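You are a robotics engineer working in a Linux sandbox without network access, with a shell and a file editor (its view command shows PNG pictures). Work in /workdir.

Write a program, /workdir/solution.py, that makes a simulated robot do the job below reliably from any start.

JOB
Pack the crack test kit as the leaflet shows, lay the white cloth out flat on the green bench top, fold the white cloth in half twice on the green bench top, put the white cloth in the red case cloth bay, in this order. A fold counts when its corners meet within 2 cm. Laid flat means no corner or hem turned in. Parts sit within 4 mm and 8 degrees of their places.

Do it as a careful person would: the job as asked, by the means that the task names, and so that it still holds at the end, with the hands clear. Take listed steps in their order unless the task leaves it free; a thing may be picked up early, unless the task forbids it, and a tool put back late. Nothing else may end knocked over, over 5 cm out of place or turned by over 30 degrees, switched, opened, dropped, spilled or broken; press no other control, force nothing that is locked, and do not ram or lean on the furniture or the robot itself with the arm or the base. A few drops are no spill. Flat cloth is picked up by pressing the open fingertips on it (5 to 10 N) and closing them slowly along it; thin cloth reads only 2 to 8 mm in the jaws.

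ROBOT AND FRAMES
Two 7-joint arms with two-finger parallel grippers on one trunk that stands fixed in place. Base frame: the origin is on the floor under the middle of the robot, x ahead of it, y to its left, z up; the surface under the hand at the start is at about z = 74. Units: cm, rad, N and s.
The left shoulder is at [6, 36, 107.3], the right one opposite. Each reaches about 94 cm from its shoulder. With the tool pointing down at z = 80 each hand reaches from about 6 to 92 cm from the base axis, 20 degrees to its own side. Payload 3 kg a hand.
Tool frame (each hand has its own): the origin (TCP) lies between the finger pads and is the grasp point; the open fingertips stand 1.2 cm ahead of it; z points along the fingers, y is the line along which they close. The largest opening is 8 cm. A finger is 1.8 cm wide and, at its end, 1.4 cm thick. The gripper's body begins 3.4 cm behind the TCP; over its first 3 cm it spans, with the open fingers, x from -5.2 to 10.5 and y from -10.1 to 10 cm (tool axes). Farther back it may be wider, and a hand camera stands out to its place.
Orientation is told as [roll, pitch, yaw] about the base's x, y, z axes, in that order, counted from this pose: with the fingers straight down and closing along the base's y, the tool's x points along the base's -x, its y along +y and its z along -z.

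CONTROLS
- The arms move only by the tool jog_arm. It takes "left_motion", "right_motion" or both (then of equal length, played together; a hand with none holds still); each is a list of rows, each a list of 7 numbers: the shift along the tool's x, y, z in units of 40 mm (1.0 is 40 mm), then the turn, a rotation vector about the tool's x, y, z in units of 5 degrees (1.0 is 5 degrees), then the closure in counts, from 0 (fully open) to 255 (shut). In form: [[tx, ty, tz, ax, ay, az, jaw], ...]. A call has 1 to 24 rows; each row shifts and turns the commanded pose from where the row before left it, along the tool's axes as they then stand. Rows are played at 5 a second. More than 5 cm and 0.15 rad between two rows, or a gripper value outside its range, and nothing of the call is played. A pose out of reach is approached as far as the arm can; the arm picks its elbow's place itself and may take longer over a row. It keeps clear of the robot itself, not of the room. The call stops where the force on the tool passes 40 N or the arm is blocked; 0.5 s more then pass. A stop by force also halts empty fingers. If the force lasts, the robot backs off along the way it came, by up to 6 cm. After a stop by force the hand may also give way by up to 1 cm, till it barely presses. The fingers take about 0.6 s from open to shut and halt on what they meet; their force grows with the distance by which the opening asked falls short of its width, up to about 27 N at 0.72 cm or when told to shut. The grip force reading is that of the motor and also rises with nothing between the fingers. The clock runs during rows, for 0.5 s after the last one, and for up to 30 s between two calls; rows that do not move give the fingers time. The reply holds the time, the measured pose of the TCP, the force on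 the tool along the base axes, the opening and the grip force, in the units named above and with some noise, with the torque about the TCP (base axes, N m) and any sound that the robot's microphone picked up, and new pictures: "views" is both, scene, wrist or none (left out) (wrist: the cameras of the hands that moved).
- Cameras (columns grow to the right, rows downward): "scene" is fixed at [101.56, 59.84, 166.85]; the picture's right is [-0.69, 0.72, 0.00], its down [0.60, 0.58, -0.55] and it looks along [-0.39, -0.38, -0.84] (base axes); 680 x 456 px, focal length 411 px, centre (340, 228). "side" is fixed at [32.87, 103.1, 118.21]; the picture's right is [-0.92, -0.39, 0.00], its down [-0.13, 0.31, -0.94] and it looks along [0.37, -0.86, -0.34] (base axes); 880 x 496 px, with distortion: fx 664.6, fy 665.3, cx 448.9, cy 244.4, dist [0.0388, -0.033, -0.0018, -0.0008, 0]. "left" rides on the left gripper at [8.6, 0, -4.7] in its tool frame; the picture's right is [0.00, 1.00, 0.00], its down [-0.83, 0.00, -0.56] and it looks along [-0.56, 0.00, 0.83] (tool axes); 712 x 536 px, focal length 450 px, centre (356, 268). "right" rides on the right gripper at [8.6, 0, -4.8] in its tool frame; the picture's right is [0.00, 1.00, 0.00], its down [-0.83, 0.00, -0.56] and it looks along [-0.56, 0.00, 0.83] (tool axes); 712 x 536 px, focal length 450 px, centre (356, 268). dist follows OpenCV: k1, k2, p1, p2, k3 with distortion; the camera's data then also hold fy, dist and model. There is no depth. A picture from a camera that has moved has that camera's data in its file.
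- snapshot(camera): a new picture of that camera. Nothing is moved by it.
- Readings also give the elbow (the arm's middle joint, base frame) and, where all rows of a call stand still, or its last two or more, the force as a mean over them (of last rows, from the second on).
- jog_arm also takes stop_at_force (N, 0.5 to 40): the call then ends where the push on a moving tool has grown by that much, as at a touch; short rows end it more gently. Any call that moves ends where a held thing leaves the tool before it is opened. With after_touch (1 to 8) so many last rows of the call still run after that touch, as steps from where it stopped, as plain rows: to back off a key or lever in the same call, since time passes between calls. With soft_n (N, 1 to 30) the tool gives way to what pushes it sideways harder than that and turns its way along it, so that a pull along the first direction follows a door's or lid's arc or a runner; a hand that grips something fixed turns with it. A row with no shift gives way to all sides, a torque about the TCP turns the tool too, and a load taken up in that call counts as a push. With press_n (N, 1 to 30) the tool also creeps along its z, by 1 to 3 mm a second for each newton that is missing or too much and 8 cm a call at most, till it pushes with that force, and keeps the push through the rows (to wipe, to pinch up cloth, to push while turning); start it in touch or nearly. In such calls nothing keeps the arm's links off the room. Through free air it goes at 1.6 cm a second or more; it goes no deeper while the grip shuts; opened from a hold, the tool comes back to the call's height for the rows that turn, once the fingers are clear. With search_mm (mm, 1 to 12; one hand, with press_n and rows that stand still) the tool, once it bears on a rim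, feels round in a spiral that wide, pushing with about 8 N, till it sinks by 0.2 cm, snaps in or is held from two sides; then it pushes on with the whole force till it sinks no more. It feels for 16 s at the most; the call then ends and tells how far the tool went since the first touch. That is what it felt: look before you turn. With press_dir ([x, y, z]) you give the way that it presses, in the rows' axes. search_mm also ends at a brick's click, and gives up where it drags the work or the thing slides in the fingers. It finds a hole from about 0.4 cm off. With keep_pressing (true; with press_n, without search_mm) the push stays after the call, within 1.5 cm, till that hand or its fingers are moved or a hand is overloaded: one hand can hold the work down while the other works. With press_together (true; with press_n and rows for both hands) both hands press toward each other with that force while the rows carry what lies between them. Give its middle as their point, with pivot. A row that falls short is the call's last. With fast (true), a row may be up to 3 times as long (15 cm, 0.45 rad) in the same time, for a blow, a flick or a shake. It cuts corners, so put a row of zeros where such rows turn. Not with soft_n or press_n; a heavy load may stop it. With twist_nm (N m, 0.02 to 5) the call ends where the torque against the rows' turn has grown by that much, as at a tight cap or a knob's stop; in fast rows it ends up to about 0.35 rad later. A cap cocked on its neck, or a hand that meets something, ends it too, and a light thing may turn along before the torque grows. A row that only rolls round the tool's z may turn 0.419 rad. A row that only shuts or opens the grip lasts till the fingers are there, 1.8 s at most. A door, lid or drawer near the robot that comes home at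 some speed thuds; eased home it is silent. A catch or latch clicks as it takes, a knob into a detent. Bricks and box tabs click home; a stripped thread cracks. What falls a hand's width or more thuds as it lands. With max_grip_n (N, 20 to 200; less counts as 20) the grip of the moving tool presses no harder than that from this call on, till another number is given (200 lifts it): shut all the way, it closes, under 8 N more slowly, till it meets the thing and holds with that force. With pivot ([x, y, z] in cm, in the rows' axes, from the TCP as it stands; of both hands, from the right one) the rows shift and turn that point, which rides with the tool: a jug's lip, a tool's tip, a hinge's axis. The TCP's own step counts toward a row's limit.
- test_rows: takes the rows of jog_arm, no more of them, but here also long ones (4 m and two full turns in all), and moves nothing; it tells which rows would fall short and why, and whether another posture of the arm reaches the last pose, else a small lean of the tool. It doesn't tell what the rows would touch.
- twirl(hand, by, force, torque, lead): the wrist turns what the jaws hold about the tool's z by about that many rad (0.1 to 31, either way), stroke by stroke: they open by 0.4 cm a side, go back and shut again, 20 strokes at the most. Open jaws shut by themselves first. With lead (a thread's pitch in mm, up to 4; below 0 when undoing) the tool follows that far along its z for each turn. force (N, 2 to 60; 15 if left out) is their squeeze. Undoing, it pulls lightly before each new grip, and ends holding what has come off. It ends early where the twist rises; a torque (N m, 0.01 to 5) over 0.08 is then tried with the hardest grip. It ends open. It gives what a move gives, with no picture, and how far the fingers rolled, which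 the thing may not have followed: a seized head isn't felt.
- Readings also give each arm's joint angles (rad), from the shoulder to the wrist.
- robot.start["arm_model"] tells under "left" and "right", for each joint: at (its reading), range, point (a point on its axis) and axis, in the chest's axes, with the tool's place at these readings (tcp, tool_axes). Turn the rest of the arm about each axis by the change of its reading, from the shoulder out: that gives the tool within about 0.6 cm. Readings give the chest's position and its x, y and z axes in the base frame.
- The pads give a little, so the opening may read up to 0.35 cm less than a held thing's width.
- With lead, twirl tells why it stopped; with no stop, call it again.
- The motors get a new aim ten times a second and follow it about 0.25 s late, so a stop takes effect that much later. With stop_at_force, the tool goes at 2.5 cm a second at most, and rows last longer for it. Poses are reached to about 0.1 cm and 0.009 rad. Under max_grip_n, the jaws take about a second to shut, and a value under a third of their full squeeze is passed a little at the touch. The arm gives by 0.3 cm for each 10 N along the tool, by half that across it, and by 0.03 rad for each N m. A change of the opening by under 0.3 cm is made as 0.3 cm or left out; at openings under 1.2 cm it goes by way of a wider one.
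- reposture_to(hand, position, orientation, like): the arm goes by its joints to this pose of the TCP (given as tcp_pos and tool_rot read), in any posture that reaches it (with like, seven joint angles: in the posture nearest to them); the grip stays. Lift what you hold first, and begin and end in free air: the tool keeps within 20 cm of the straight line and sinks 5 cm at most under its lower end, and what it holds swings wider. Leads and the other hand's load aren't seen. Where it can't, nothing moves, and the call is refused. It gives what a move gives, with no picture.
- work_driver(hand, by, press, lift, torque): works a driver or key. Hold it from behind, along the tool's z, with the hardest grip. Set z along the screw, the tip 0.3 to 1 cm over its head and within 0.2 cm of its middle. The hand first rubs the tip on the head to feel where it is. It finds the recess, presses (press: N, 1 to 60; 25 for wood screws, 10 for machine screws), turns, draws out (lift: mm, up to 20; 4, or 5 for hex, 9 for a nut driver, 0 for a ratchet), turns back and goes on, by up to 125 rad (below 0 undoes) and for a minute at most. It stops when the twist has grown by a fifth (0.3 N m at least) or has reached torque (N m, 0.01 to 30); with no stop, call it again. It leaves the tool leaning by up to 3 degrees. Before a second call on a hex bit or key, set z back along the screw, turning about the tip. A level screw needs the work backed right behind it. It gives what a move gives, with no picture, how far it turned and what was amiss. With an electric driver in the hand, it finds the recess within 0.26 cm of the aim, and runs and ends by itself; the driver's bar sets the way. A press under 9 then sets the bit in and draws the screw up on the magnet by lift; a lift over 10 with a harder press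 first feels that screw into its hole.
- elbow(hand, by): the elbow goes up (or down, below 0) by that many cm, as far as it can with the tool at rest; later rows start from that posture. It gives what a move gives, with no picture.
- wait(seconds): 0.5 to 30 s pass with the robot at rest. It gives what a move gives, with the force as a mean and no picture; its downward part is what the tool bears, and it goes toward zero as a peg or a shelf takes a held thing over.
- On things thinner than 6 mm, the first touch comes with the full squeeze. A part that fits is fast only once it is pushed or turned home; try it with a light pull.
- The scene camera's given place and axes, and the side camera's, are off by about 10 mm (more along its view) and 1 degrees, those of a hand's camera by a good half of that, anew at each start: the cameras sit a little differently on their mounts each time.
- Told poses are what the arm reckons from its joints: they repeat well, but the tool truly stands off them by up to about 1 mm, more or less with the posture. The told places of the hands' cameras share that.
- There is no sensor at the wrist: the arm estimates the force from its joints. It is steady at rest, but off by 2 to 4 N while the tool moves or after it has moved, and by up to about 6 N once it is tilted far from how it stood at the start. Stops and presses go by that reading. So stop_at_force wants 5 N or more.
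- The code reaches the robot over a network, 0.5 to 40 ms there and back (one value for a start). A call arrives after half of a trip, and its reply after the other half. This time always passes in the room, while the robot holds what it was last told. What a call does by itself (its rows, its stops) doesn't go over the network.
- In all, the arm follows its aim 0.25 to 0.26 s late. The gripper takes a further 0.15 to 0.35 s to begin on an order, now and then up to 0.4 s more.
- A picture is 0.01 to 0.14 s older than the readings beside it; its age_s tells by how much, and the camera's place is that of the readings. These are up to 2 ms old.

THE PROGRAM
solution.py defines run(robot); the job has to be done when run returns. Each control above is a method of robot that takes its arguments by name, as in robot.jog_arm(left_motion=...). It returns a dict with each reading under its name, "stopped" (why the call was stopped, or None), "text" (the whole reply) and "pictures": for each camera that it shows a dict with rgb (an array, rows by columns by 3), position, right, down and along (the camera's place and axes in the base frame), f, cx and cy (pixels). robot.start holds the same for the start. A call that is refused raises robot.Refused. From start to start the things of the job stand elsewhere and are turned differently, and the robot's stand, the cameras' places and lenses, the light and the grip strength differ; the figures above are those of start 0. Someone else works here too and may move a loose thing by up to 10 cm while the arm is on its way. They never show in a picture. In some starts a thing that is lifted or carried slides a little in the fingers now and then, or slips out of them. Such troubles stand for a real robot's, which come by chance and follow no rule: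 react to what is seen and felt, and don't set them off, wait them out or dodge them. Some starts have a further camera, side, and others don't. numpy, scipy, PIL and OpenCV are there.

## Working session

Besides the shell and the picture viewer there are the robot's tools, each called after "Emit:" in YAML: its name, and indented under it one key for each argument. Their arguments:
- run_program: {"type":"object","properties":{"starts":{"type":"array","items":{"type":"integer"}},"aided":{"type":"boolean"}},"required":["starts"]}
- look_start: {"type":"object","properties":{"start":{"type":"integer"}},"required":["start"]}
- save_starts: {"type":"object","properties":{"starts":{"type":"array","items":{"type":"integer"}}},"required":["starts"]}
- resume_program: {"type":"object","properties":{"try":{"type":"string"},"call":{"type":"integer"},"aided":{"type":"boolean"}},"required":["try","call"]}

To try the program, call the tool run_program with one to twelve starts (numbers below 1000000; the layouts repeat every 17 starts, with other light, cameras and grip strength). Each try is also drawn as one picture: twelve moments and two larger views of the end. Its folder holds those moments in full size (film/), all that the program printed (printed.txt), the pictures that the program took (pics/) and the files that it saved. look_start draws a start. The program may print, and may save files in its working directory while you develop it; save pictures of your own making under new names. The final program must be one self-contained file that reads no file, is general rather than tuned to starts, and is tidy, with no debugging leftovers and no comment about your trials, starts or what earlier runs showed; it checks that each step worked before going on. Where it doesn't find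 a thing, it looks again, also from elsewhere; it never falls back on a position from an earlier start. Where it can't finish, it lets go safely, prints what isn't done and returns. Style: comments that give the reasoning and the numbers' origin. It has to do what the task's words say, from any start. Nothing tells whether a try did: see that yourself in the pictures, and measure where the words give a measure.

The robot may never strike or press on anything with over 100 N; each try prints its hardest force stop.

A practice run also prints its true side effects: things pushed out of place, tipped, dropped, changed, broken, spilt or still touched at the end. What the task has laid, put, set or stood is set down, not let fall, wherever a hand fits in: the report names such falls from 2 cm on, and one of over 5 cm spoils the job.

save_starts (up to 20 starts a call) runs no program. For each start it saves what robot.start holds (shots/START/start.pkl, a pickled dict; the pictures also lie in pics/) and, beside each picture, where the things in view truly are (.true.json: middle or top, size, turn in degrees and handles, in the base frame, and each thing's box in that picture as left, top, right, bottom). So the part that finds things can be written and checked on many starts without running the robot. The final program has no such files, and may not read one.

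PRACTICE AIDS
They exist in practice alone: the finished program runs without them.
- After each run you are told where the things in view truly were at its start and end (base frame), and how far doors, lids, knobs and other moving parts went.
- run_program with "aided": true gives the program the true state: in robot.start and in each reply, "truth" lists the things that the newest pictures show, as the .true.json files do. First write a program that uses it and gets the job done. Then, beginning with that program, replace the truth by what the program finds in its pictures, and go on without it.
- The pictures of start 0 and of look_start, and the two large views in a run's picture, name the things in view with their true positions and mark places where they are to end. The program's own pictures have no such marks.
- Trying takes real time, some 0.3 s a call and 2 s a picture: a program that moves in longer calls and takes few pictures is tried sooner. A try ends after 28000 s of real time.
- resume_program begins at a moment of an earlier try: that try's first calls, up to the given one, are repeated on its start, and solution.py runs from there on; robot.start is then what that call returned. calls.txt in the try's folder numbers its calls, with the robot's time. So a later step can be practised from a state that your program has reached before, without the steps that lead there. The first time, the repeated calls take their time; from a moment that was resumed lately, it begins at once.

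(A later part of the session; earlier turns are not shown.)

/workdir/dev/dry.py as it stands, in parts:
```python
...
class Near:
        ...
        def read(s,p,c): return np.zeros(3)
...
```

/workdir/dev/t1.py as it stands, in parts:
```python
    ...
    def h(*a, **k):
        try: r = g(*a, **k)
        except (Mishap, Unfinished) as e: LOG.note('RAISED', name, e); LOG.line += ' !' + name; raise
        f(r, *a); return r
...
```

```bash
cd /workdir && cat > /tmp/k8.py <<'E'
import re,glob,numpy as np,ast,sys
np.set_printoptions(precision=2,suppress=True,sign=' ',floatmode='fixed',linewidth=200)
for run in sys.argv[1:]:
  for d in sorted(glob.glob('/workdir/runs/%s_start*'%run)):
    L=open(d+'/notes.txt').read().split('\n'); S={}; aims=None; W=''
    for l in L:
        m=re.match(r'\[(\d+) \d+s\] CLOTH ([a-z ]+?) [\d./]+ (\[\[.*\]\])',l)
        if m:
            S[m[2]]=np.array(ast.literal_eval(m[3]))
            if m[2]=='strip': break
        if 'widths' in l: W=l.split('widths')[1]
        if 'aims' in l: aims=np.array([[float(v) for v in a.split()] for a in re.findall(r'\[([^\]]*)\]',l)[1:]])
    if 'strip' not in S or aims is None: continue
    A,B,C,D=S['before'][:,:2]; u=(C+D-A-B); u/=np.linalg.norm(u); v=np.array([-u[1],u[0]])
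    off=[(aims[0][:2]-(A+D)/2)@u,(aims[1][:2]-(B+C)/2)@u]; ins=[-(aims[0][:2]-(A+D)/2)@v,(aims[1][:2]-(B+C)/2)@v]
    p=S.get('pinched'); h=S.get('hanging')
    pl=np.array([abs((p[3,:2]-aims[0][:2])@u)-abs((p[0,:2]-aims[0][:2])@u), abs((p[2,:2]-aims[1][:2])@u)-abs((p[1,:2]-aims[1][:2])@u)]) if p is not None else 0
    hl=np.array([h[0,2]-h[3,2],h[1,2]-h[2,2]]) if h is not None else 0
    a,b,c,dd=S['strip'][:,:2]
    print(run,d[-3:],'aim',np.array(off),'ins',np.array(ins),'U-T pinched',pl,'hang',hl,'strip',np.array([a[0]-dd[0],b[0]-c[0]]),'y',np.array([dd[1]-a[1],c[1]-b[1]]),W,'x%.0f'%aims[:,0].mean())
E
python /tmp/k8.py 066 067 068 069
```

```text
067 156 aim [ 0.45  0.40] ins [ 9.39  4.67] U-T pinched [-0.97 -0.09] hang [-0.60  0.20] strip [-0.80 -0.20] y [ 0.20  0.10]  0.21 0.23 x53
067 157 aim [ 0.31  0.36] ins [ 7.77  2.41] U-T pinched [-0.42 -0.52] hang [-0.20 -0.10] strip [-0.10 -0.20] y [-0.70 -0.10]  0.20 0.26 x56
067 158 aim [ 0.35  0.09] ins [ 9.44  2.27] U-T pinched [-0.39 -0.00] hang [-0.20 -0.20] strip [-0.40 -0.80] y [-0.30 -0.30]  0.21 0.24 x55
067 159 aim [ 0.38  0.16] ins [ 9.01  4.93] U-T pinched [-0.95  0.08] hang [-0.80  0.00] strip [-0.50 -0.10] y [-0.60 -0.10]  0.23 0.23 x61
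067 160 aim [ 0.54  0.20] ins [ 8.01  2.03] U-T pinched [-0.58 -0.12] hang [-0.10 -0.10] strip [ 0.00 -1.20] y [-0.30 -0.60]  0.23 0.23 x56
067 161 aim [ 0.65 -0.02] ins [ 8.94  2.84] U-T pinched [-0.91  0.22] hang [-0.90 -0.30] strip [-0.50 -0.40] y [-0.50 -0.40]  0.19 0.23 x68
067 162 aim [ 0.26  0.12] ins [ 9.25  4.70] U-T pinched [-0.62 -0.45] hang [-0.60 -0.10] strip [-0.80 -0.10] y [ 0.10  0.20]  0.20 0.23 x59
067 163 aim [ 0.40  0.13] ins [ 7.78  2.30] U-T pinched [-0.69  0.04] hang [-0.20 -0.10] strip [ 0.00 -0.40] y [-0.40 -0.20]  0.22 0.23 x51
067 164 aim [ 0.52  0.30] ins [ 9.27  2.28] U-T pinched [-1.06 -0.05] hang [-0.70 -0.20] strip [-0.50 -0.40] y [-0.70 -0.20]  0.19 0.21 x64
067 165 aim [ 0.65  0.11] ins [ 9.53  4.70] U-T pinched [-0.69 -0.34] hang [-0.60 -0.30] strip [-0.50 -0.90] y [-0.20 -0.30]  0.21 0.21 x63
067 166 aim [ 0.29  0.69] ins [ 7.90  1.90] U-T pinched [-0.47 -0.70] hang [-0.20  0.30] strip [-0.10 -0.80] y [-0.40  0.00]  0.53 0.22 x52
068 167 aim [ 0.73 -0.10] ins [ 9.46  4.88] U-T pinched [-0.94 -0.41] hang [-0.80 -0.20] strip [-0.40 -0.30] y [-0.30 -0.10]  0.20 0.22 x51
068 168 aim [ 0.07 -0.11] ins [ 9.60  4.55] U-T pinched [-0.61 -0.92] hang [ 0.70 -0.80] strip [ 1.80 -0.80] y [-8.20 -0.20]  0.26 0.26 x56
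068 169 aim [ 0.19 -0.28] ins [ 9.21  4.73] U-T pinched [-0.27  1.29] hang [ 1.90  1.80] strip [ 0.50  1.40] y [-1.10  0.80]  0.33 0.34 x61
068 170 aim [ 0.45 -0.15] ins [ 9.62  4.56] U-T pinched [-0.41 -0.31] hang [-0.50  0.00] strip [-0.30 -0.80] y [-0.30 -0.40]  0.21 0.20 x60
068 171 aim [ 0.64  0.06] ins [ 9.37  4.86] U-T pinched [-1.19 -0.34] hang [-0.60  0.10] strip [-0.60 -0.30] y [-5.80  0.00]  0.22 0.22 x58
068 172 aim [ 0.07 -0.28] ins [ 9.60  4.62] U-T pinched [ 0.11  1.34] hang [ 0.40  0.60] strip [-0.40  0.90] y [-12.00   0.60]  0.29 0.82 x57
068 173 aim [ 0.27  0.69] ins [ 9.39  4.49] U-T pinched [-0.64 -0.66] hang [-0.50  0.30] strip [-2.10 -0.30] y [-0.30  0.40]  0.22 0.22 x52
068 174 aim [ 0.07 -0.27] ins [ 9.54  4.38] U-T pinched [-0.28 -0.71] hang [-0.10 -0.10] strip [ 0.20 -0.70] y [-1.00 -0.40]  0.23 0.26 x56
068 175 aim [ 0.08 -0.20] ins [ 9.54  4.67] U-T pinched [-0.17 -0.40] hang [ 2.10  1.30] strip [ 1.30  0.90] y [-1.80  1.50]  0.26 0.31 x56
068 176 aim [-0.00 -0.21] ins [ 9.66  4.39] U-T pinched [ 0.87  1.82] hang [ 1.20  3.40] strip [ 1.80  3.30] y [-0.80  1.50]  0.22 0.19 x61
068 177 aim [ 0.48 -0.14] ins [ 9.49  4.70] U-T pinched [-0.76 -0.24] hang [-0.80  0.40] strip [-0.70 -0.10] y [-0.10  0.00]  0.22 0.22 x55
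068 178 aim [ 0.32  0.27] ins [ 9.53  4.64] U-T pinched [-0.71 -0.82] hang [ 0.40 -0.30] strip [ 0.10 -0.60] y [-11.20   0.20]  0.21 0.20 x65
069 179 aim [ 0.39  0.23] ins [ 7.08  4.61] U-T pinched [-0.38 -0.18] hang [-0.10 -0.30] strip [ 0.00 -0.90] y [-0.70 -0.40]  0.23 0.23 x61
069 180 aim [ 0.55  0.09] ins [ 7.40  4.62] U-T pinched [-0.70 -0.08] hang [ 0.00 -0.60] strip [ 0.20 -1.00] y [-0.90 -0.30]  0.22 0.22 x51
069 181 aim [ 0.48  0.20] ins [ 7.16  4.77] U-T pinched [-0.86 -0.21] hang [ 0.20 -0.20] strip [ 0.30 -0.50] y [-0.70 -0.40]  0.20 0.20 x60
069 183 aim [ 0.35  0.11] ins [ 7.16  4.47] U-T pinched [-0.40 -0.42] hang [ 0.00 -0.30] strip [ 0.20 -1.00] y [-0.60 -0.50]  0.20 0.20 x51
069 184 aim [ 0.18  0.21] ins [ 7.27  4.65] U-T pinched [-0.36 -0.34] hang [ 0.00 -0.60] strip [ 0.30 -0.90] y [-0.20 -0.40]  0.22 0.22 x51
069 185 aim [ 0.37  0.11] ins [ 7.30  4.81] U-T pinched [-0.45 -0.44] hang [ 0.20 -0.10] strip [-0.10 -0.60] y [-0.30 -0.30]  0.21 0.21 x57
069 186 aim [ 0.29  0.36] ins [ 7.18  4.44] U-T pinched [-0.56  0.01] hang [ 0.10  0.30] strip [ 0.10 -0.30] y [-0.30 -0.20]  0.19 0.19 x62
069 187 aim [ 0.12  0.21] ins [ 7.62  4.73] U-T pinched [-0.26 -0.24] hang [ 0.00 -0.60] strip [ 0.10 -1.10] y [-0.40 -0.50]  0.22 0.22 x62
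069 188 aim [ 0.48  0.07] ins [ 7.39  4.36] U-T pinched [-0.46  0.05] hang [-0.20  0.20] strip [ 0.00 -0.20] y [ 0.10 -0.20]  0.20 0.20 x56
069 189 aim [ 0.38  0.33] ins [ 7.24  4.81] U-T pinched [-0.47 -0.48] hang [ 0.00 -0.10] strip [ 0.10 -0.40] y [-0.70 -0.40]  0.23 0.21 x57
069 190 aim [ 0.51  0.05] ins [ 7.34  4.51] U-T pinched [-0.51 -0.22] hang [-0.10  0.70] strip [-0.20  0.00] y [-0.10  0.00]  0.22 0.20 x51
```

```bash
cd /workdir && cat > /tmp/k9.py <<'E'
import re,glob,numpy as np,ast,sys
np.set_printoptions(precision=1,suppress=True,sign=' ',floatmode='fixed',linewidth=200)
def dec(lo,la):
    A,D,B,C=lo; a,d,b,c=la
    return 't%5.2f w%5.2f s%5.2f r%5.2f u%5.2f/%5.2f'%((A+D-B-C)/2,(D-A+C-B)/2,(C-B-D+A)/2,(b+c-a-d)/2,d-a,c-b)
for run in sys.argv[1:]:
  for d in sorted(glob.glob('/workdir/runs/%s_start*'%run)):
    L=open(d+'/notes.txt').read().split('\n'); S={}; W=''
    for l in L:
        m=re.match(r'\[(\d+) \d+s\] CLOTH ([a-z ]+?) [\d./]+ (\[\[.*\]\])',l)
        if m: S[m[2]]=np.array(ast.literal_eval(m[3]))
        if 'widths' in l: W=l.split('widths')[1]
        if 'aims' in l: aims=np.array([[float(v) for v in a.split()] for a in re.findall(r'\[([^\]]*)\]',l)[1:]])
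    if 'square' not in S or 'hanging' not in S: continue
    b=S['before']; A,B,C,D=b[:,:2]; u=(B+C-A-D); u/=np.linalg.norm(u); v=np.array([-u[1],u[0]])
    k=np.argmin([abs((a[:2]-A)@v) for a in aims]); o=aims[k][:2]; inward=v*np.sign((aims[1-k][:2]-A)@v); I=[0,3,1,2]
    h=S['hanging']; s=S['square'][I,:2]
    sk=(aims[1-k][:2]-o)@u
    print(d[-3:],open(d+'/printed.txt').read().strip().split(' packed')[0][:50].ljust(50),W,'skew%5.2f'%sk,'\n     before',dec(np.abs((b[I,:2]-o)@u),(b[I,:2]-o)@inward),'| hang',dec(-h[I,2],h[I,1]*np.sign(inward[1])),'| sq',dec(-s[:,0],s[:,1]),'max %.1f'%max(np.linalg.norm(p-q) for p in s for q in s))
E
python /tmp/k9.py 067 068 069
```

```text
156 in(9.2, 4.6) ridge2.2 11N                           0.40 0.49 skew 0.39 
     before t-0.04 w 0.06 s-0.07 r-0.00 u 0.80/ 0.20 | hang t-1.45 w 0.65 s-0.25 r 1.50 u 1.30/ 0.90 | sq t-0.45 w 0.65 s 0.15 r 1.20 u 1.00/ 1.00 max 2.5
157 in(7.4, 2.3) ridge2.2 17N                           0.44 0.72 skew 0.44 
     before t-0.45 w-0.20 s 0.39 r 0.00 u 0.22/ 0.21 | hang t-1.10 w 0.90 s 0.10 r 1.25 u 1.10/ 1.20 | sq t-0.35 w 0.85 s 0.35 r 1.20 u 0.90/ 1.10 max 2.5
158 in(9.2, 2.3) ridge2.2 11N                           0.35 0.42 skew 0.60 
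     before t-0.95 w 0.08 s 0.35 r 0.00 u 0.33/ 0.74 | hang t-0.50 w 1.90 s-0.50 r 0.30 u 2.60/ 1.00 | sq t 0.30 w 1.40 s 0.00 r 0.15 u 1.80/ 0.90 max 2.3
159 in(9.2, 4.6) ridge2.2 17N                           0.42 0.42 skew 0.46 
     before t-0.58 w-0.14 s 0.24 r 0.00 u 0.61/ 0.00 | hang t-1.90 w 1.30 s 0.70 r 1.60 u 1.10/ 1.70 | sq t-0.80 w 1.40 s 0.80 r 1.45 u 1.10/ 1.60 max 3.6
160 in(7.4, 2.3) ridge2.2 11N                           0.35 0.44 skew 0.66 
     before t-0.90 w 0.14 s 0.44 r 0.00 u 0.10/ 1.11 | hang t 0.10 w 1.20 s 0.30 r-0.45 u 1.00/ 1.30 | sq t 0.80 w 1.20 s 0.50 r 0.05 u 1.30/ 1.40 max 2.4
161 in(9.2, 2.3) ridge1.5 17N                           0.68 0.46 skew 0.64 
     before t-0.97 w-0.05 s 0.43 r 0.00 u 0.52/ 0.41 | hang t 0.10 w 1.10 s 0.40 r 0.75 u 1.20/ 0.90 | sq t 0.45 w 0.95 s 0.55 r 1.10 u 1.20/ 0.80 max 2.2
162 in(9.2, 4.6) ridge1.5 11N                           0.74 0.47 skew 0.40 
     before t-0.25 w-0.04 s-0.17 r 0.00 u 0.80/ 0.09 | hang t-1.05 w 1.15 s-0.95 r-0.00 u 2.60/ 0.20 | sq t-0.30 w 0.80 s-0.80 r-0.20 u 2.00/-0.20 max 2.6
163 in(7.4, 2.3) ridge1.5 17N                           0.77 0.45 skew 0.52 
     before t-0.70 w-0.06 s 0.24 r 0.00 u 0.11/ 0.41 | hang t 0.05 w 1.15 s 0.25 r-1.80 u 1.10/ 0.90 | sq t 1.00 w 1.00 s 0.60 r-2.15 u 1.10/ 0.80 max 3.7
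164 in(9.2, 2.3) ridge2.9 11N                           0.42 0.45 skew 0.50 
     before t-0.54 w-0.25 s 0.44 r-0.00 u 0.42/ 0.31 | hang t-2.10 w 0.60 s 0.80 r 1.05 u 1.40/ 1.50 | sq t-0.75 w 0.85 s 0.65 r 1.60 u 1.40/ 1.40 max 3.4
165 in(9.2, 4.6) ridge2.9 17N                           0.33 0.79 skew 0.72 
     before t-0.65 w 0.05 s 0.23 r-0.00 u 0.50/ 0.81 | hang t-1.05 w 1.05 s 0.45 r 0.75 u 0.90/ 1.40 | sq t-0.85 w 0.95 s 0.55 r 1.25 u 0.90/ 1.20 max 2.9
166 in(7.4, 2.3) ridge2.9 11N                           0.62 0.44 skew 0.48 
     before t-0.42 w-0.11 s 0.09 r 0.00 u 0.20/ 0.90 | hang t-1.55 w 0.95 s 0.05 r 1.45 u 0.90/ 1.40 | sq t-0.50 w 0.90 s 0.30 r 2.40 u 0.80/ 1.40 max 3.8
167 f5.0 aim(-0.3, 0.0) r2.2 soft0 roll0.11 deep0 spil  0.64 0.42 skew 0.23 
     before t-0.07 w 0.00 s 0.19 r 0.00 u 0.40/ 0.30 | hang t-1.55 w 1.05 s 0.05 r 2.00 u 1.60/ 1.20 | sq t-0.65 w 0.85 s 0.65 r 0.90 u 0.70/ 1.10 max 2.3
168 f5.9 aim(-0.3, 0.0) r2.2 soft0 roll0.11 deep1       0.36 0.41 skew 0.94 
     before t-3.99 w-3.88 s 4.06 r 0.00 u-2.48/ 0.80 | hang t 0.15 w 1.15 s 0.55 r-0.90 u 1.00/ 1.20 | sq t 1.00 w 1.30 s 0.70 r-1.05 u 1.10/ 2.00 max 3.5
169 f8.0 aim(-0.3, 0.0) r1.8 soft0 roll0.18 deep0       0.46 0.40 skew-0.12 
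     before t 0.56 w-0.46 s-0.38 r-0.00 u 0.40/-1.44 | hang t 1.05 w 0.25 s-0.55 r-0.30 u 0.40/-3.20 | sq t 1.80 w 0.20 s-0.30 r 0.20 u 0.40/-3.40 max 3.4
171 f5.0 aim(-0.3, 0.25) r2.2 soft0 roll0.11 deep0 spi  0.37 0.41 skew-0.17 
     before t-2.00 w-2.85 s 2.84 r 0.00 u 0.26/ 0.20 | hang t 0.05 w 1.45 s-0.15 r-0.10 u 2.30/ 0.90 | sq t 0.60 w 1.30 s 0.10 r 0.20 u 2.10/ 0.90 max 2.4
172 f5.9 aim(-0.3, 0.25) r1.8 soft0 roll0.11 deep1      0.40 0.76 skew 0.48 
     before t-5.25 w-6.41 s 5.76 r 0.00 u-1.09/-0.93 | hang t-6.45 w-5.55 s 5.25 r 0.25 u 0.00/-1.10 | sq t-3.90 w-5.30 s 5.10 r 1.00 u 1.60/-0.80 max 10.5
173 f5.0 aim(-0.65, -0.1) r2.2 soft0 roll0.18 deep0     0.68 0.81 skew-0.56 
     before t 0.40 w-0.19 s-0.22 r-0.00 u 2.10/ 0.27 | hang t 0.90 w 0.30 s-0.30 r-2.05 u 1.50/ 0.60 | sq t 1.65 w 0.15 s-0.25 r-2.25 u 1.30/ 0.40 max 3.6
174 f5.9 aim(-0.65, -0.1) r1.8 soft0 roll0.18 deep1     0.39 0.69 skew-0.23 
     before t-0.17 w-0.21 s 0.70 r-0.00 u-0.29/ 0.61 | hang t 0.80 w 1.20 s 0.70 r-1.80 u 0.50/ 1.50 | sq t 1.15 w 0.95 s 0.65 r-1.60 u 0.60/ 1.20 max 3.3
175 f8.0 aim(-0.65, 0.15) r2.2 soft0 roll0.11 deep0     0.64 0.66 skew-0.51 
     before t 1.16 w-1.10 s-0.47 r 0.00 u-0.57/-0.77 | hang t 1.15 w 0.35 s-0.35 r-0.60 u-0.30/-0.30 | sq t 1.65 w 0.25 s-0.35 r-0.20 u 0.40/-0.80 max 2.2
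176 f5.9 aim(-0.3, 0.0) r2.2 soft1 roll0.11 deep1       0.70 0.59 skew-0.24 
     before t 0.73 w-0.61 s-0.78 r-0.00 u-1.01/-3.35 | hang t 0.30 w 0.40 s-0.10 r-1.45 u-1.10/-1.60 | sq t 0.55 w 0.15 s-0.05 r-1.50 u-1.50/-2.10 max 3.3
178 f5.0 aim(-0.65, 0.15) r1.8 soft0 roll0.18 deep1     0.51 0.43 skew-0.26 
     before t-4.16 w-5.47 s 5.35 r-0.00 u-1.08/ 0.59 | hang t-1.40 w-1.50 s 3.00 r-3.35 u 0.10/ 2.40 | sq t-0.15 w-1.15 s 2.75 r-3.05 u 1.30/ 1.60 max 4.7
179 off4.8 up0.9 inch0.0 lean0 in1.7 squeeze carry0.6   0.68 0.57 skew 0.37 
     before t-0.24 w-0.11 s 0.49 r 0.00 u 0.02/ 0.91 | hang t 0.45 w 1.25 s 0.35 r-1.45 u 1.40/ 1.70 | sq t 1.10 w 1.00 s 0.60 r-1.60 u 1.00/ 1.40 max 3.5
180 off4.8 up0.9 inch1.4 lean0 in1.7 inch carry0.6      0.44 0.49 skew 0.60 
     before t-0.47 w-0.12 s 0.59 r 0.00 u-0.16/ 0.62 | hang t-0.10 w 0.90 s 0.10 r 0.60 u 1.20/ 1.40 | sq t 0.50 w 0.80 s 0.30 r 0.85 u 0.90/ 1.40 max 2.0
181 off4.8 up0.9 inch0.0 lean0 in4.4 inch carry0.0      0.50 0.42 skew 0.18 
     before t-0.18 w-0.11 s 0.50 r 0.00 u-0.17/ 0.42 | hang t 0.15 w 1.15 s 0.35 r 1.25 u 0.90/ 0.80 | sq t 1.05 w 0.95 s 0.55 r 0.90 u 0.70/ 0.70 max 2.0
183 off3.4 up0.9 inch0.0 lean0 in1.7 inch carry0.6      0.61 0.46 skew 0.45 
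     before t-0.40 w 0.03 s 0.64 r-0.00 u-0.18/ 1.02 | hang t-1.05 w 1.45 s 0.25 r-0.05 u 1.20/ 1.50 | sq t-0.10 w 1.00 s 0.60 r-0.10 u 0.70/ 0.90 max 1.8
184 off3.4 up0.9 inch1.4 lean0 in4.4 squeeze carry0.0   0.48 0.41 skew 0.20 
     before t-0.43 w 0.23 s 0.34 r 0.00 u-0.20/ 0.82 | hang t 0.10 w 1.20 s 0.20 r 0.85 u 0.70/ 1.00 | sq t 0.75 w 1.05 s 0.55 r 0.60 u 0.40/ 1.00 max 1.9
185 off3.4 up0.9 inch0.0 lean0 in4.4 squeeze carry0.6   0.59 0.68 skew 0.19 
     before t-0.28 w 0.04 s 0.24 r 0.00 u 0.21/ 0.61 | hang t 0.30 w 1.20 s 0.40 r 0.90 u 1.00/ 1.20 | sq t 0.75 w 1.05 s 0.45 r 1.05 u 0.70/ 1.20 max 2.0
186 off3.4 up0.9 inch1.4 lean0 in1.7 inch carry0.6      0.64 0.51 skew 0.42 
     before t-0.17 w-0.05 s 0.15 r 0.00 u-0.09/ 0.10 | hang t 0.40 w 1.40 s 0.50 r-1.55 u 1.00/ 1.30 | sq t 0.95 w 1.25 s 0.45 r-1.55 u 0.90/ 0.80 max 3.3
187 off3.4 up1.7 inch0.0 lean0 in1.7 squeeze carry0.0   0.76 0.40 skew 0.28 
     before t-0.25 w 0.04 s 0.44 r-0.00 u-0.09/ 1.11 | hang t 0.15 w 1.55 s 0.05 r-1.35 u 1.80/ 1.90 | sq t 0.60 w 1.30 s 0.20 r-1.40 u 1.30/ 1.50 max 3.4
188 off3.4 up1.7 inch1.4 lean0 in1.7 inch carry0.6      0.38 1.12 skew 0.50 
     before t-0.29 w 0.15 s-0.05 r-0.00 u-0.11/ 0.00 | hang t-2.70 w 1.30 s 0.30 r 1.95 u 0.70/ 0.80 | sq t-2.25 w 1.25 s 0.35 r 2.10 u 0.80/ 1.00 max 4.6
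189 off0.0 up0.0 inch0.0 lean0 in4.4 squeeze carry0.6   0.32 0.39 skew 0.05 
     before t-0.01 w-0.11 s 0.49 r 0.00 u-0.18/ 0.51 | hang t-1.05 w 1.05 s 0.25 r 0.45 u 1.20/ 0.50 | sq t-0.45 w 0.85 s 0.55 r 0.90 u 0.90/ 0.50 max 2.1
190 off4.8 up0.4 inch0.0 lean0 in1.7 inch carry0.6      0.58 0.40 skew 0.41 
     before t 0.03 w 0.00 s-0.00 r-0.00 u 0.20/ 0.00 | hang t-1.60 w 1.00 s 0.10 r 1.50 u 0.90/ 1.30 | sq t-0.35 w 1.05 s 0.55 r 1.25 u 0.70/ 1.40 max 2.7
```

```bash
cd /workdir && for f in runs/06[789]_start*/notes.txt; do grep -A1 -E "CLOTH square" $f | tr '\n' ' ' | sed -E 's/\[\[.*\]\]//; s/\[[0-9]+ [0-9]+s\]//g' | cut -c1-120; echo " ${f:5:12}"; done | grep square | sort -k3 -n; cat dev/m5_place.py; grep -n "def is_there" -A22 dev/m4_things.py
```

```text
 CLOTH square 1.8  0.27 76.20  Sheet.misfit  -> (-0.22 1.36 1.16) 
 CLOTH square 1.9  0.26 76.30  Sheet.misfit  -> (-0.17 1.01 0.61) 
 CLOTH square 2.0  0.26 76.10  Sheet.misfit  -> (0.04 1.45 0.92) 
 CLOTH square 2.0  0.26 76.30  Sheet.misfit  -> (0.01 1.28 0.57) 
 CLOTH square 2.0  0.27 76.30  Sheet.misfit  -> (-0.05 1.37 0.75) 
 CLOTH square 2.1  0.27 77.00  Sheet.misfit  -> (0.28 1.50 1.55) 
 CLOTH square 2.2  0.24 77.30  Sheet.misfit  -> (1.74 1.09 0.49) 
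 CLOTH square 2.2  0.28 76.10  Sheet.misfit  -> (0.34 1.63 1.23) 
 CLOTH square 2.3  0.26 76.30  Sheet.misfit  -> (0.06 1.82 1.82) 
 CLOTH square 2.3  0.27 77.10  Sheet.misfit  -> (0.31 1.55 1.92) 
 CLOTH square 2.4  0.26 76.40  Sheet.misfit  -> (-0.15 1.26 1.36) 
 CLOTH square 2.4  0.26 76.40  Sheet.misfit  -> (0.02 1.10 0.93) 
 CLOTH square 2.5  0.27 76.60  Sheet.misfit  -> (0.52 1.90 1.62) 
 CLOTH square 2.5  0.27 77.00  Sheet.misfit  -> (0.33 1.86 1.50) 
 CLOTH square 2.6  0.27 76.20  Sheet.misfit  -> (-0.18 0.96 1.18) 
 CLOTH square 2.7  0.27 77.00  Sheet.misfit  -> (0.10 1.80 1.73) 
 CLOTH square 2.9  0.27 76.40  Sheet.misfit  -> (0.00 2.21 2.25) 
 CLOTH square 3.3  0.27 76.10  Sheet.misfit  -> (-0.29 1.66 1.21) 
 CLOTH square 3.3  0.27 76.20  Sheet.misfit  -> (0.01 1.82 1.50) 
 CLOTH square 3.3  0.28 76.30  Sheet.misfit  -> (-0.45 1.88 0.97) 
 CLOTH square 3.4  0.26 77.60  Sheet.misfit  -> (1.52 1.94 1.64) 
 CLOTH square 3.4  0.27 77.40  Sheet.misfit  -> (1.01 2.66 2.20) 
 CLOTH square 3.4  0.28 76.20  Sheet.misfit  -> (-0.29 1.48 1.65) 
 CLOTH square 3.5  0.27 76.40  Sheet.misfit  -> (-0.08 1.53 1.79) 
 CLOTH square 3.5  0.28 76.20  Sheet.misfit  -> (-0.11 1.92 1.57) 
 CLOTH square 3.6  0.27 76.20  Sheet.misfit  -> (-0.14 1.82 1.56) 
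 CLOTH square 3.6  0.27 77.10  Sheet.misfit  -> (0.33 2.49 2.54) 
 CLOTH square 3.7  0.28 76.30  Sheet.misfit  -> (0.23 2.11 1.63) 
 CLOTH square 3.8  0.27 77.50  Sheet.misfit  -> (0.84 3.06 1.53) 
 CLOTH square 4.6  0.28 76.50  Sheet.misfit  -> (0.22 2.87 3.08) 
 CLOTH square 4.7  0.26 77.80  Sheet.misfit  -> (0.82 3.32 2.45) 
 CLOTH square 10.5  0.25 77.70  Sheet.misfit  -> (0.38 1.67 1.00) 


# ---------------------------------------------------------------- the workplace

PARKED = {"left": Pose(np.array([36.0, 52.0, 110.0])), "right": Pose(np.array([36.0, -52.0, 110.0]))}
# The joints there with the elbow up; the arms are mirror images, so one list does for both.
PARKED_JOINTS = [-0.49, -0.85, 0.0, 2.6, 0.0, 1.4, -0.49]
# Where the hand camera looks, from the case's middle, and with which heading.
CASE_VIEWS = [((4, -2), 1.2), ((4, -2), -0.2), ((4, -4), -1.6), ((10, -6), -3.0)]
PART_VIEWS = [((15, -32), -3.3), ((-8, -32), -3.1), ((0, -32), -1.5)]
FURTHER_VIEWS = [[((0, -5), -1.0), ((12, -22), -0.3), ((-5, -48), -1.0)], [((18, -45), -0.6), ((-5, 20), 0.0), ((-8, -25), 0.3)]]
# The shares of a thing's edges that must show for it to count as found, and for a doubtful fit to be believed.
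FOUND, SURE = 0.5, 0.75
# Until the parts are found, anything as tall as a can may stand anywhere.
ANYWHERE = [Column(np.array([65.0, 0.0]), BENCH_Z + 15.5, (45.0, 80.0))]


class Workplace:
    """The robot, and what it has seen of the bench."""

    def __init__(self, robot):
        self.robot, self.arms = robot, Arms(robot)
        self.cameras = {hand: Camera() for hand in HANDS}
        self.case, self.near_edge, self.pockets = None, None, {}
        self.parts, self.overview = {}, []
        self.leaflet = []
        self.unknown = ANYWHERE
        self.doing = 0

    def obstacles(self, without=None):
        parts = [part.column for name, part in self.parts.items() if name != without]
        return parts + self.leaflet + self.unknown + (self.case.columns if self.case else [])

    def travel(self, hand, goal, load=None, without=None, margin=3.0):
        """Takes a hand to a pose through free air. Returns why it stopped, or None."""
        return self.arms.move(hand, *route(hand, self.arms.aim[hand], goal, self.obstacles(without), load, margin), turn=0.145)

    def park(self, hand):
        arms = self.arms
        stuck = np.linalg.norm(arms.aim[hand].p - PARKED[hand].p) > 3 and self.travel(hand, PARKED[hand])
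        if stuck:
            arms.move(hand, arms.aim[hand].at_height(PARKED[hand].p[2]))
        if stuck or arms.twist(hand) > 0.4:
            arms.reposture(hand, PARKED[hand], PARKED_JOINTS)

    def go(self, hand, goal):
        """The same for an empty hand that works alone; the other one makes way first."""
        self.park(OTHER[hand])
        stopped = FELL_SHORT if self.arms.twist(hand) > 1.25 else self.travel(hand, goal)
        if stopped != FELL_SHORT:
            return stopped
        self.park(hand)
        return self.travel(hand, goal)

    def look(self, hand):
        picture = self.robot.snapshot(camera=hand)["pictures"][hand]
        return View(picture, self.cameras[hand], self.arms.measured(hand).but(gap=self.arms.width(hand)))

    def look_at(self, hand, xy, distance, yaw):
        poses = [looking(hand, xy, distance + farther, yaw) for farther in (0, 4, 8, 12)]
        self.go(hand, poses[np.argmax(np.minimum(Postures(hand, poses).clearance(self.obstacles()), 3.0))])
        return self.look(hand)

    def find_case(self):
        """Finds the case, and calibrates the left camera on it. Returns the views."""
        for xy in [(50, 26), (62, 26), (50, 10), (50, 42), (55, -5)]:
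            views = [self.look_at("left", xy, 48, 0.0)]
            case, support = search_case(views)
            if support > 0.35:
                views += [self.look_at("left", case.xy(offset), 39, yaw) for offset, yaw in CASE_VIEWS]
                case, support = calibrate(views, case, (1.0, 1.0, 0.05), self.parts.values())
                if support > 0.6:
                    self.case = case
                    return views
        raise Unfinished("the case is not to be seen")

    def follow_case(self):
        """Finds the case again, as it may have been moved; what is packed has gone along. Returns the views."""
        views = [self.look_at("left", self.case.xy((2, -2)), 44, yaw) for yaw in (0.0, -1.0)]
        case, support = self.case.fitted(views, self.parts.values())
        if support < 0.6:
            case, support = search_case(views)
        if support < 0.4:
            raise Unfinished("the case is not to be seen")
        self.case = case
        self.parts = {name: self.home(part.kind) if part.sunk else part for name, part in self.parts.items()}
        return views

    def calibrate_right_camera(self):
        for distance in (44, 50):
            views = [self.look_at("right", self.case.xy((3, -5)), distance, yaw) for yaw in (0.4, 1.4)]
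            if calibrate(views, self.case, (0, 0, 0), self.parts.values())[1] > 0.85:
                return

    def survey(self):
        """Finds everything but the cloth."""
        views = self.find_case()
        self.read_tags(views)
        self.leaflet = search_leaflet(views, self.case)[0]
        self.calibrate_right_camera()
        self.find_parts(KINDS)
        self.leaflet, score = search_leaflet(views + self.overview, self.case)
        if score < FOUND:
            self.leaflet = [Column(self.case.xy((32, 4)), BENCH_Z + 26.5, (12.0, 30.0))]
        self.near_edge, score = search_near_edge(views + self.overview, self.case)
        if score < FOUND:
            raise Unfinished("the bench's near edge is not to be seen")

    def read_tags(self, views):
        """Each can belongs in the pocket that is tagged with its colour."""
        spots = np.array([at(self.case.xy(tag), Case.CAN_FOAM) for tag in Case.TAGS])[:, None] + lattice([0], [-1, 0, 1], [0])
        colours = ("blue", "red", "white")
        shares = agreement(views, lambda eye: [(colour, spots) for colour in colours])
        self.pockets = {colour + " can": Case.CAN_POCKETS[share.argmax()] for colour, share in zip(colours, shares)}
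        if len(set(self.pockets.values())) < 3:
            raise Unfinished("the pockets' tags cannot be told apart")
        self.pockets.update(Case.SMALL_POCKETS)

    def home(self, kind):
        """The part as it is to sit in its pocket."""
        pocket = self.pockets[kind.name]
        rim = Case.CAN_FOAM if pocket in Case.CAN_POCKETS else Case.LOW_FOAM
        return Part(kind, at(self.case.xy(pocket), Case.FLOOR), turn_z(self.case.yaw), rim - Case.FLOOR)

    def others(self, kind):
        return [part for name, part in self.parts.items() if name != kind.name]

    def resting_places(self):
        """Points, 0.4 cm apart, of the bench and of the case's floor and foam."""
        xy = self.case.middle + lattice(np.arange(-22, 41, 0.4), np.arange(-70, 36, 0.4))
        places = np.c_[xy, np.full(len(xy), BENCH_Z)]
        places[self.case.footprint.distance(places) < 0, 2] = Case.FLOOR
        for foam in self.case.columns[-2:]:
            places[foam.distance(places) < 0, 2] = foam.top
        return places

    def find_parts(self, kinds):
        """Finds these parts, on the bench at first, then in the case too and from further places."""
        for kind in kinds:
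            self.parts.pop(kind.name, None)
        self.overview, self.unknown, places = [], ANYWHERE, self.resting_places()
        for round_, spots in enumerate([PART_VIEWS] + FURTHER_VIEWS):
            self.overview += [self.look_at("left", self.case.xy(offset), 48, yaw) for offset, yaw in spots]
            for kind in kinds:
                if kind.name not in self.parts:
                    self._find_part(kind, places if round_ else places[places[:, 2] == BENCH_Z], round_ > 0)
            if len(self.parts) == len(KINDS):
                self.unknown = []
                return
        raise Unfinished("not to be seen: " + ", ".join(kind.name for kind in kinds if kind.name not in self.parts))

    def _find_part(self, kind, places, thorough):
        found = (search_part(kind, self.overview, places, attitude, self.others(kind)) for attitude in attitudes(kind))
        standing = next(found)
        best = standing if standing[1] > 0.8 else max(standing, *found, key=lambda option: option[1])
        if best[1] > (FOUND if thorough else 0.65):
            self.parts[kind.name] = best[0]
151:def is_there(part, views, screens):
152-    """Whether the pictures show the part at its place: by its colour, by its edges (but a dark part
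153-    has none against the foam), and in a pocket by the red floor being covered."""
154-    low, high, radius, colour = part.kind.sections[0]
155-    seen, support = part.fitted(views, (0.2, 0.2, 0, 0, 0, 0.05), screens, (0.4, 0.2, 0.1))
156-    outlined = support > 0.45 and np.linalg.norm(seen.foot - part.foot) < (0.6 if part.sunk else 1.2)
157-    if part.sunk and part.kind.half_length:
158-        outlined &= support > 0.6 and not is_perched(part, views, screens)
159-    body = part.foot + lattice([0], [0], np.linspace(max(low, part.sunk) + 0.5, high - 0.3, 6)) @ part.axes.T
160-    floor = part.foot + circle(0.6 * radius, 0, np.arange(6) * math.pi / 3)[0]
161-    coloured, dark, red, green = agreement(views, lambda eye: [(colour, body), ("dark", floor), ("red", floor), ("bench", floor)])
162-    if part.sunk and colour == "glossy":
163-        return dark > 0.1 and red + green < 0.15
164-    return coloured > 0.3 and outlined and (not part.sunk or colour == "red" or red < 0.3)
165-
166-
167-def grounds(kind):
168-    """The colours of bench, case and foam, as far as the part stands out from them."""
169-    return [colour for colour in ("bench", "red", "dark") if all(colour != section[3] for section in kind.sections)]
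170-
171-
172-def part_spots(kind, feet, axes, eye):
173-    """Spots on a part, by section, and spots 0.7 cm outside its outline, for many placings of it."""
```

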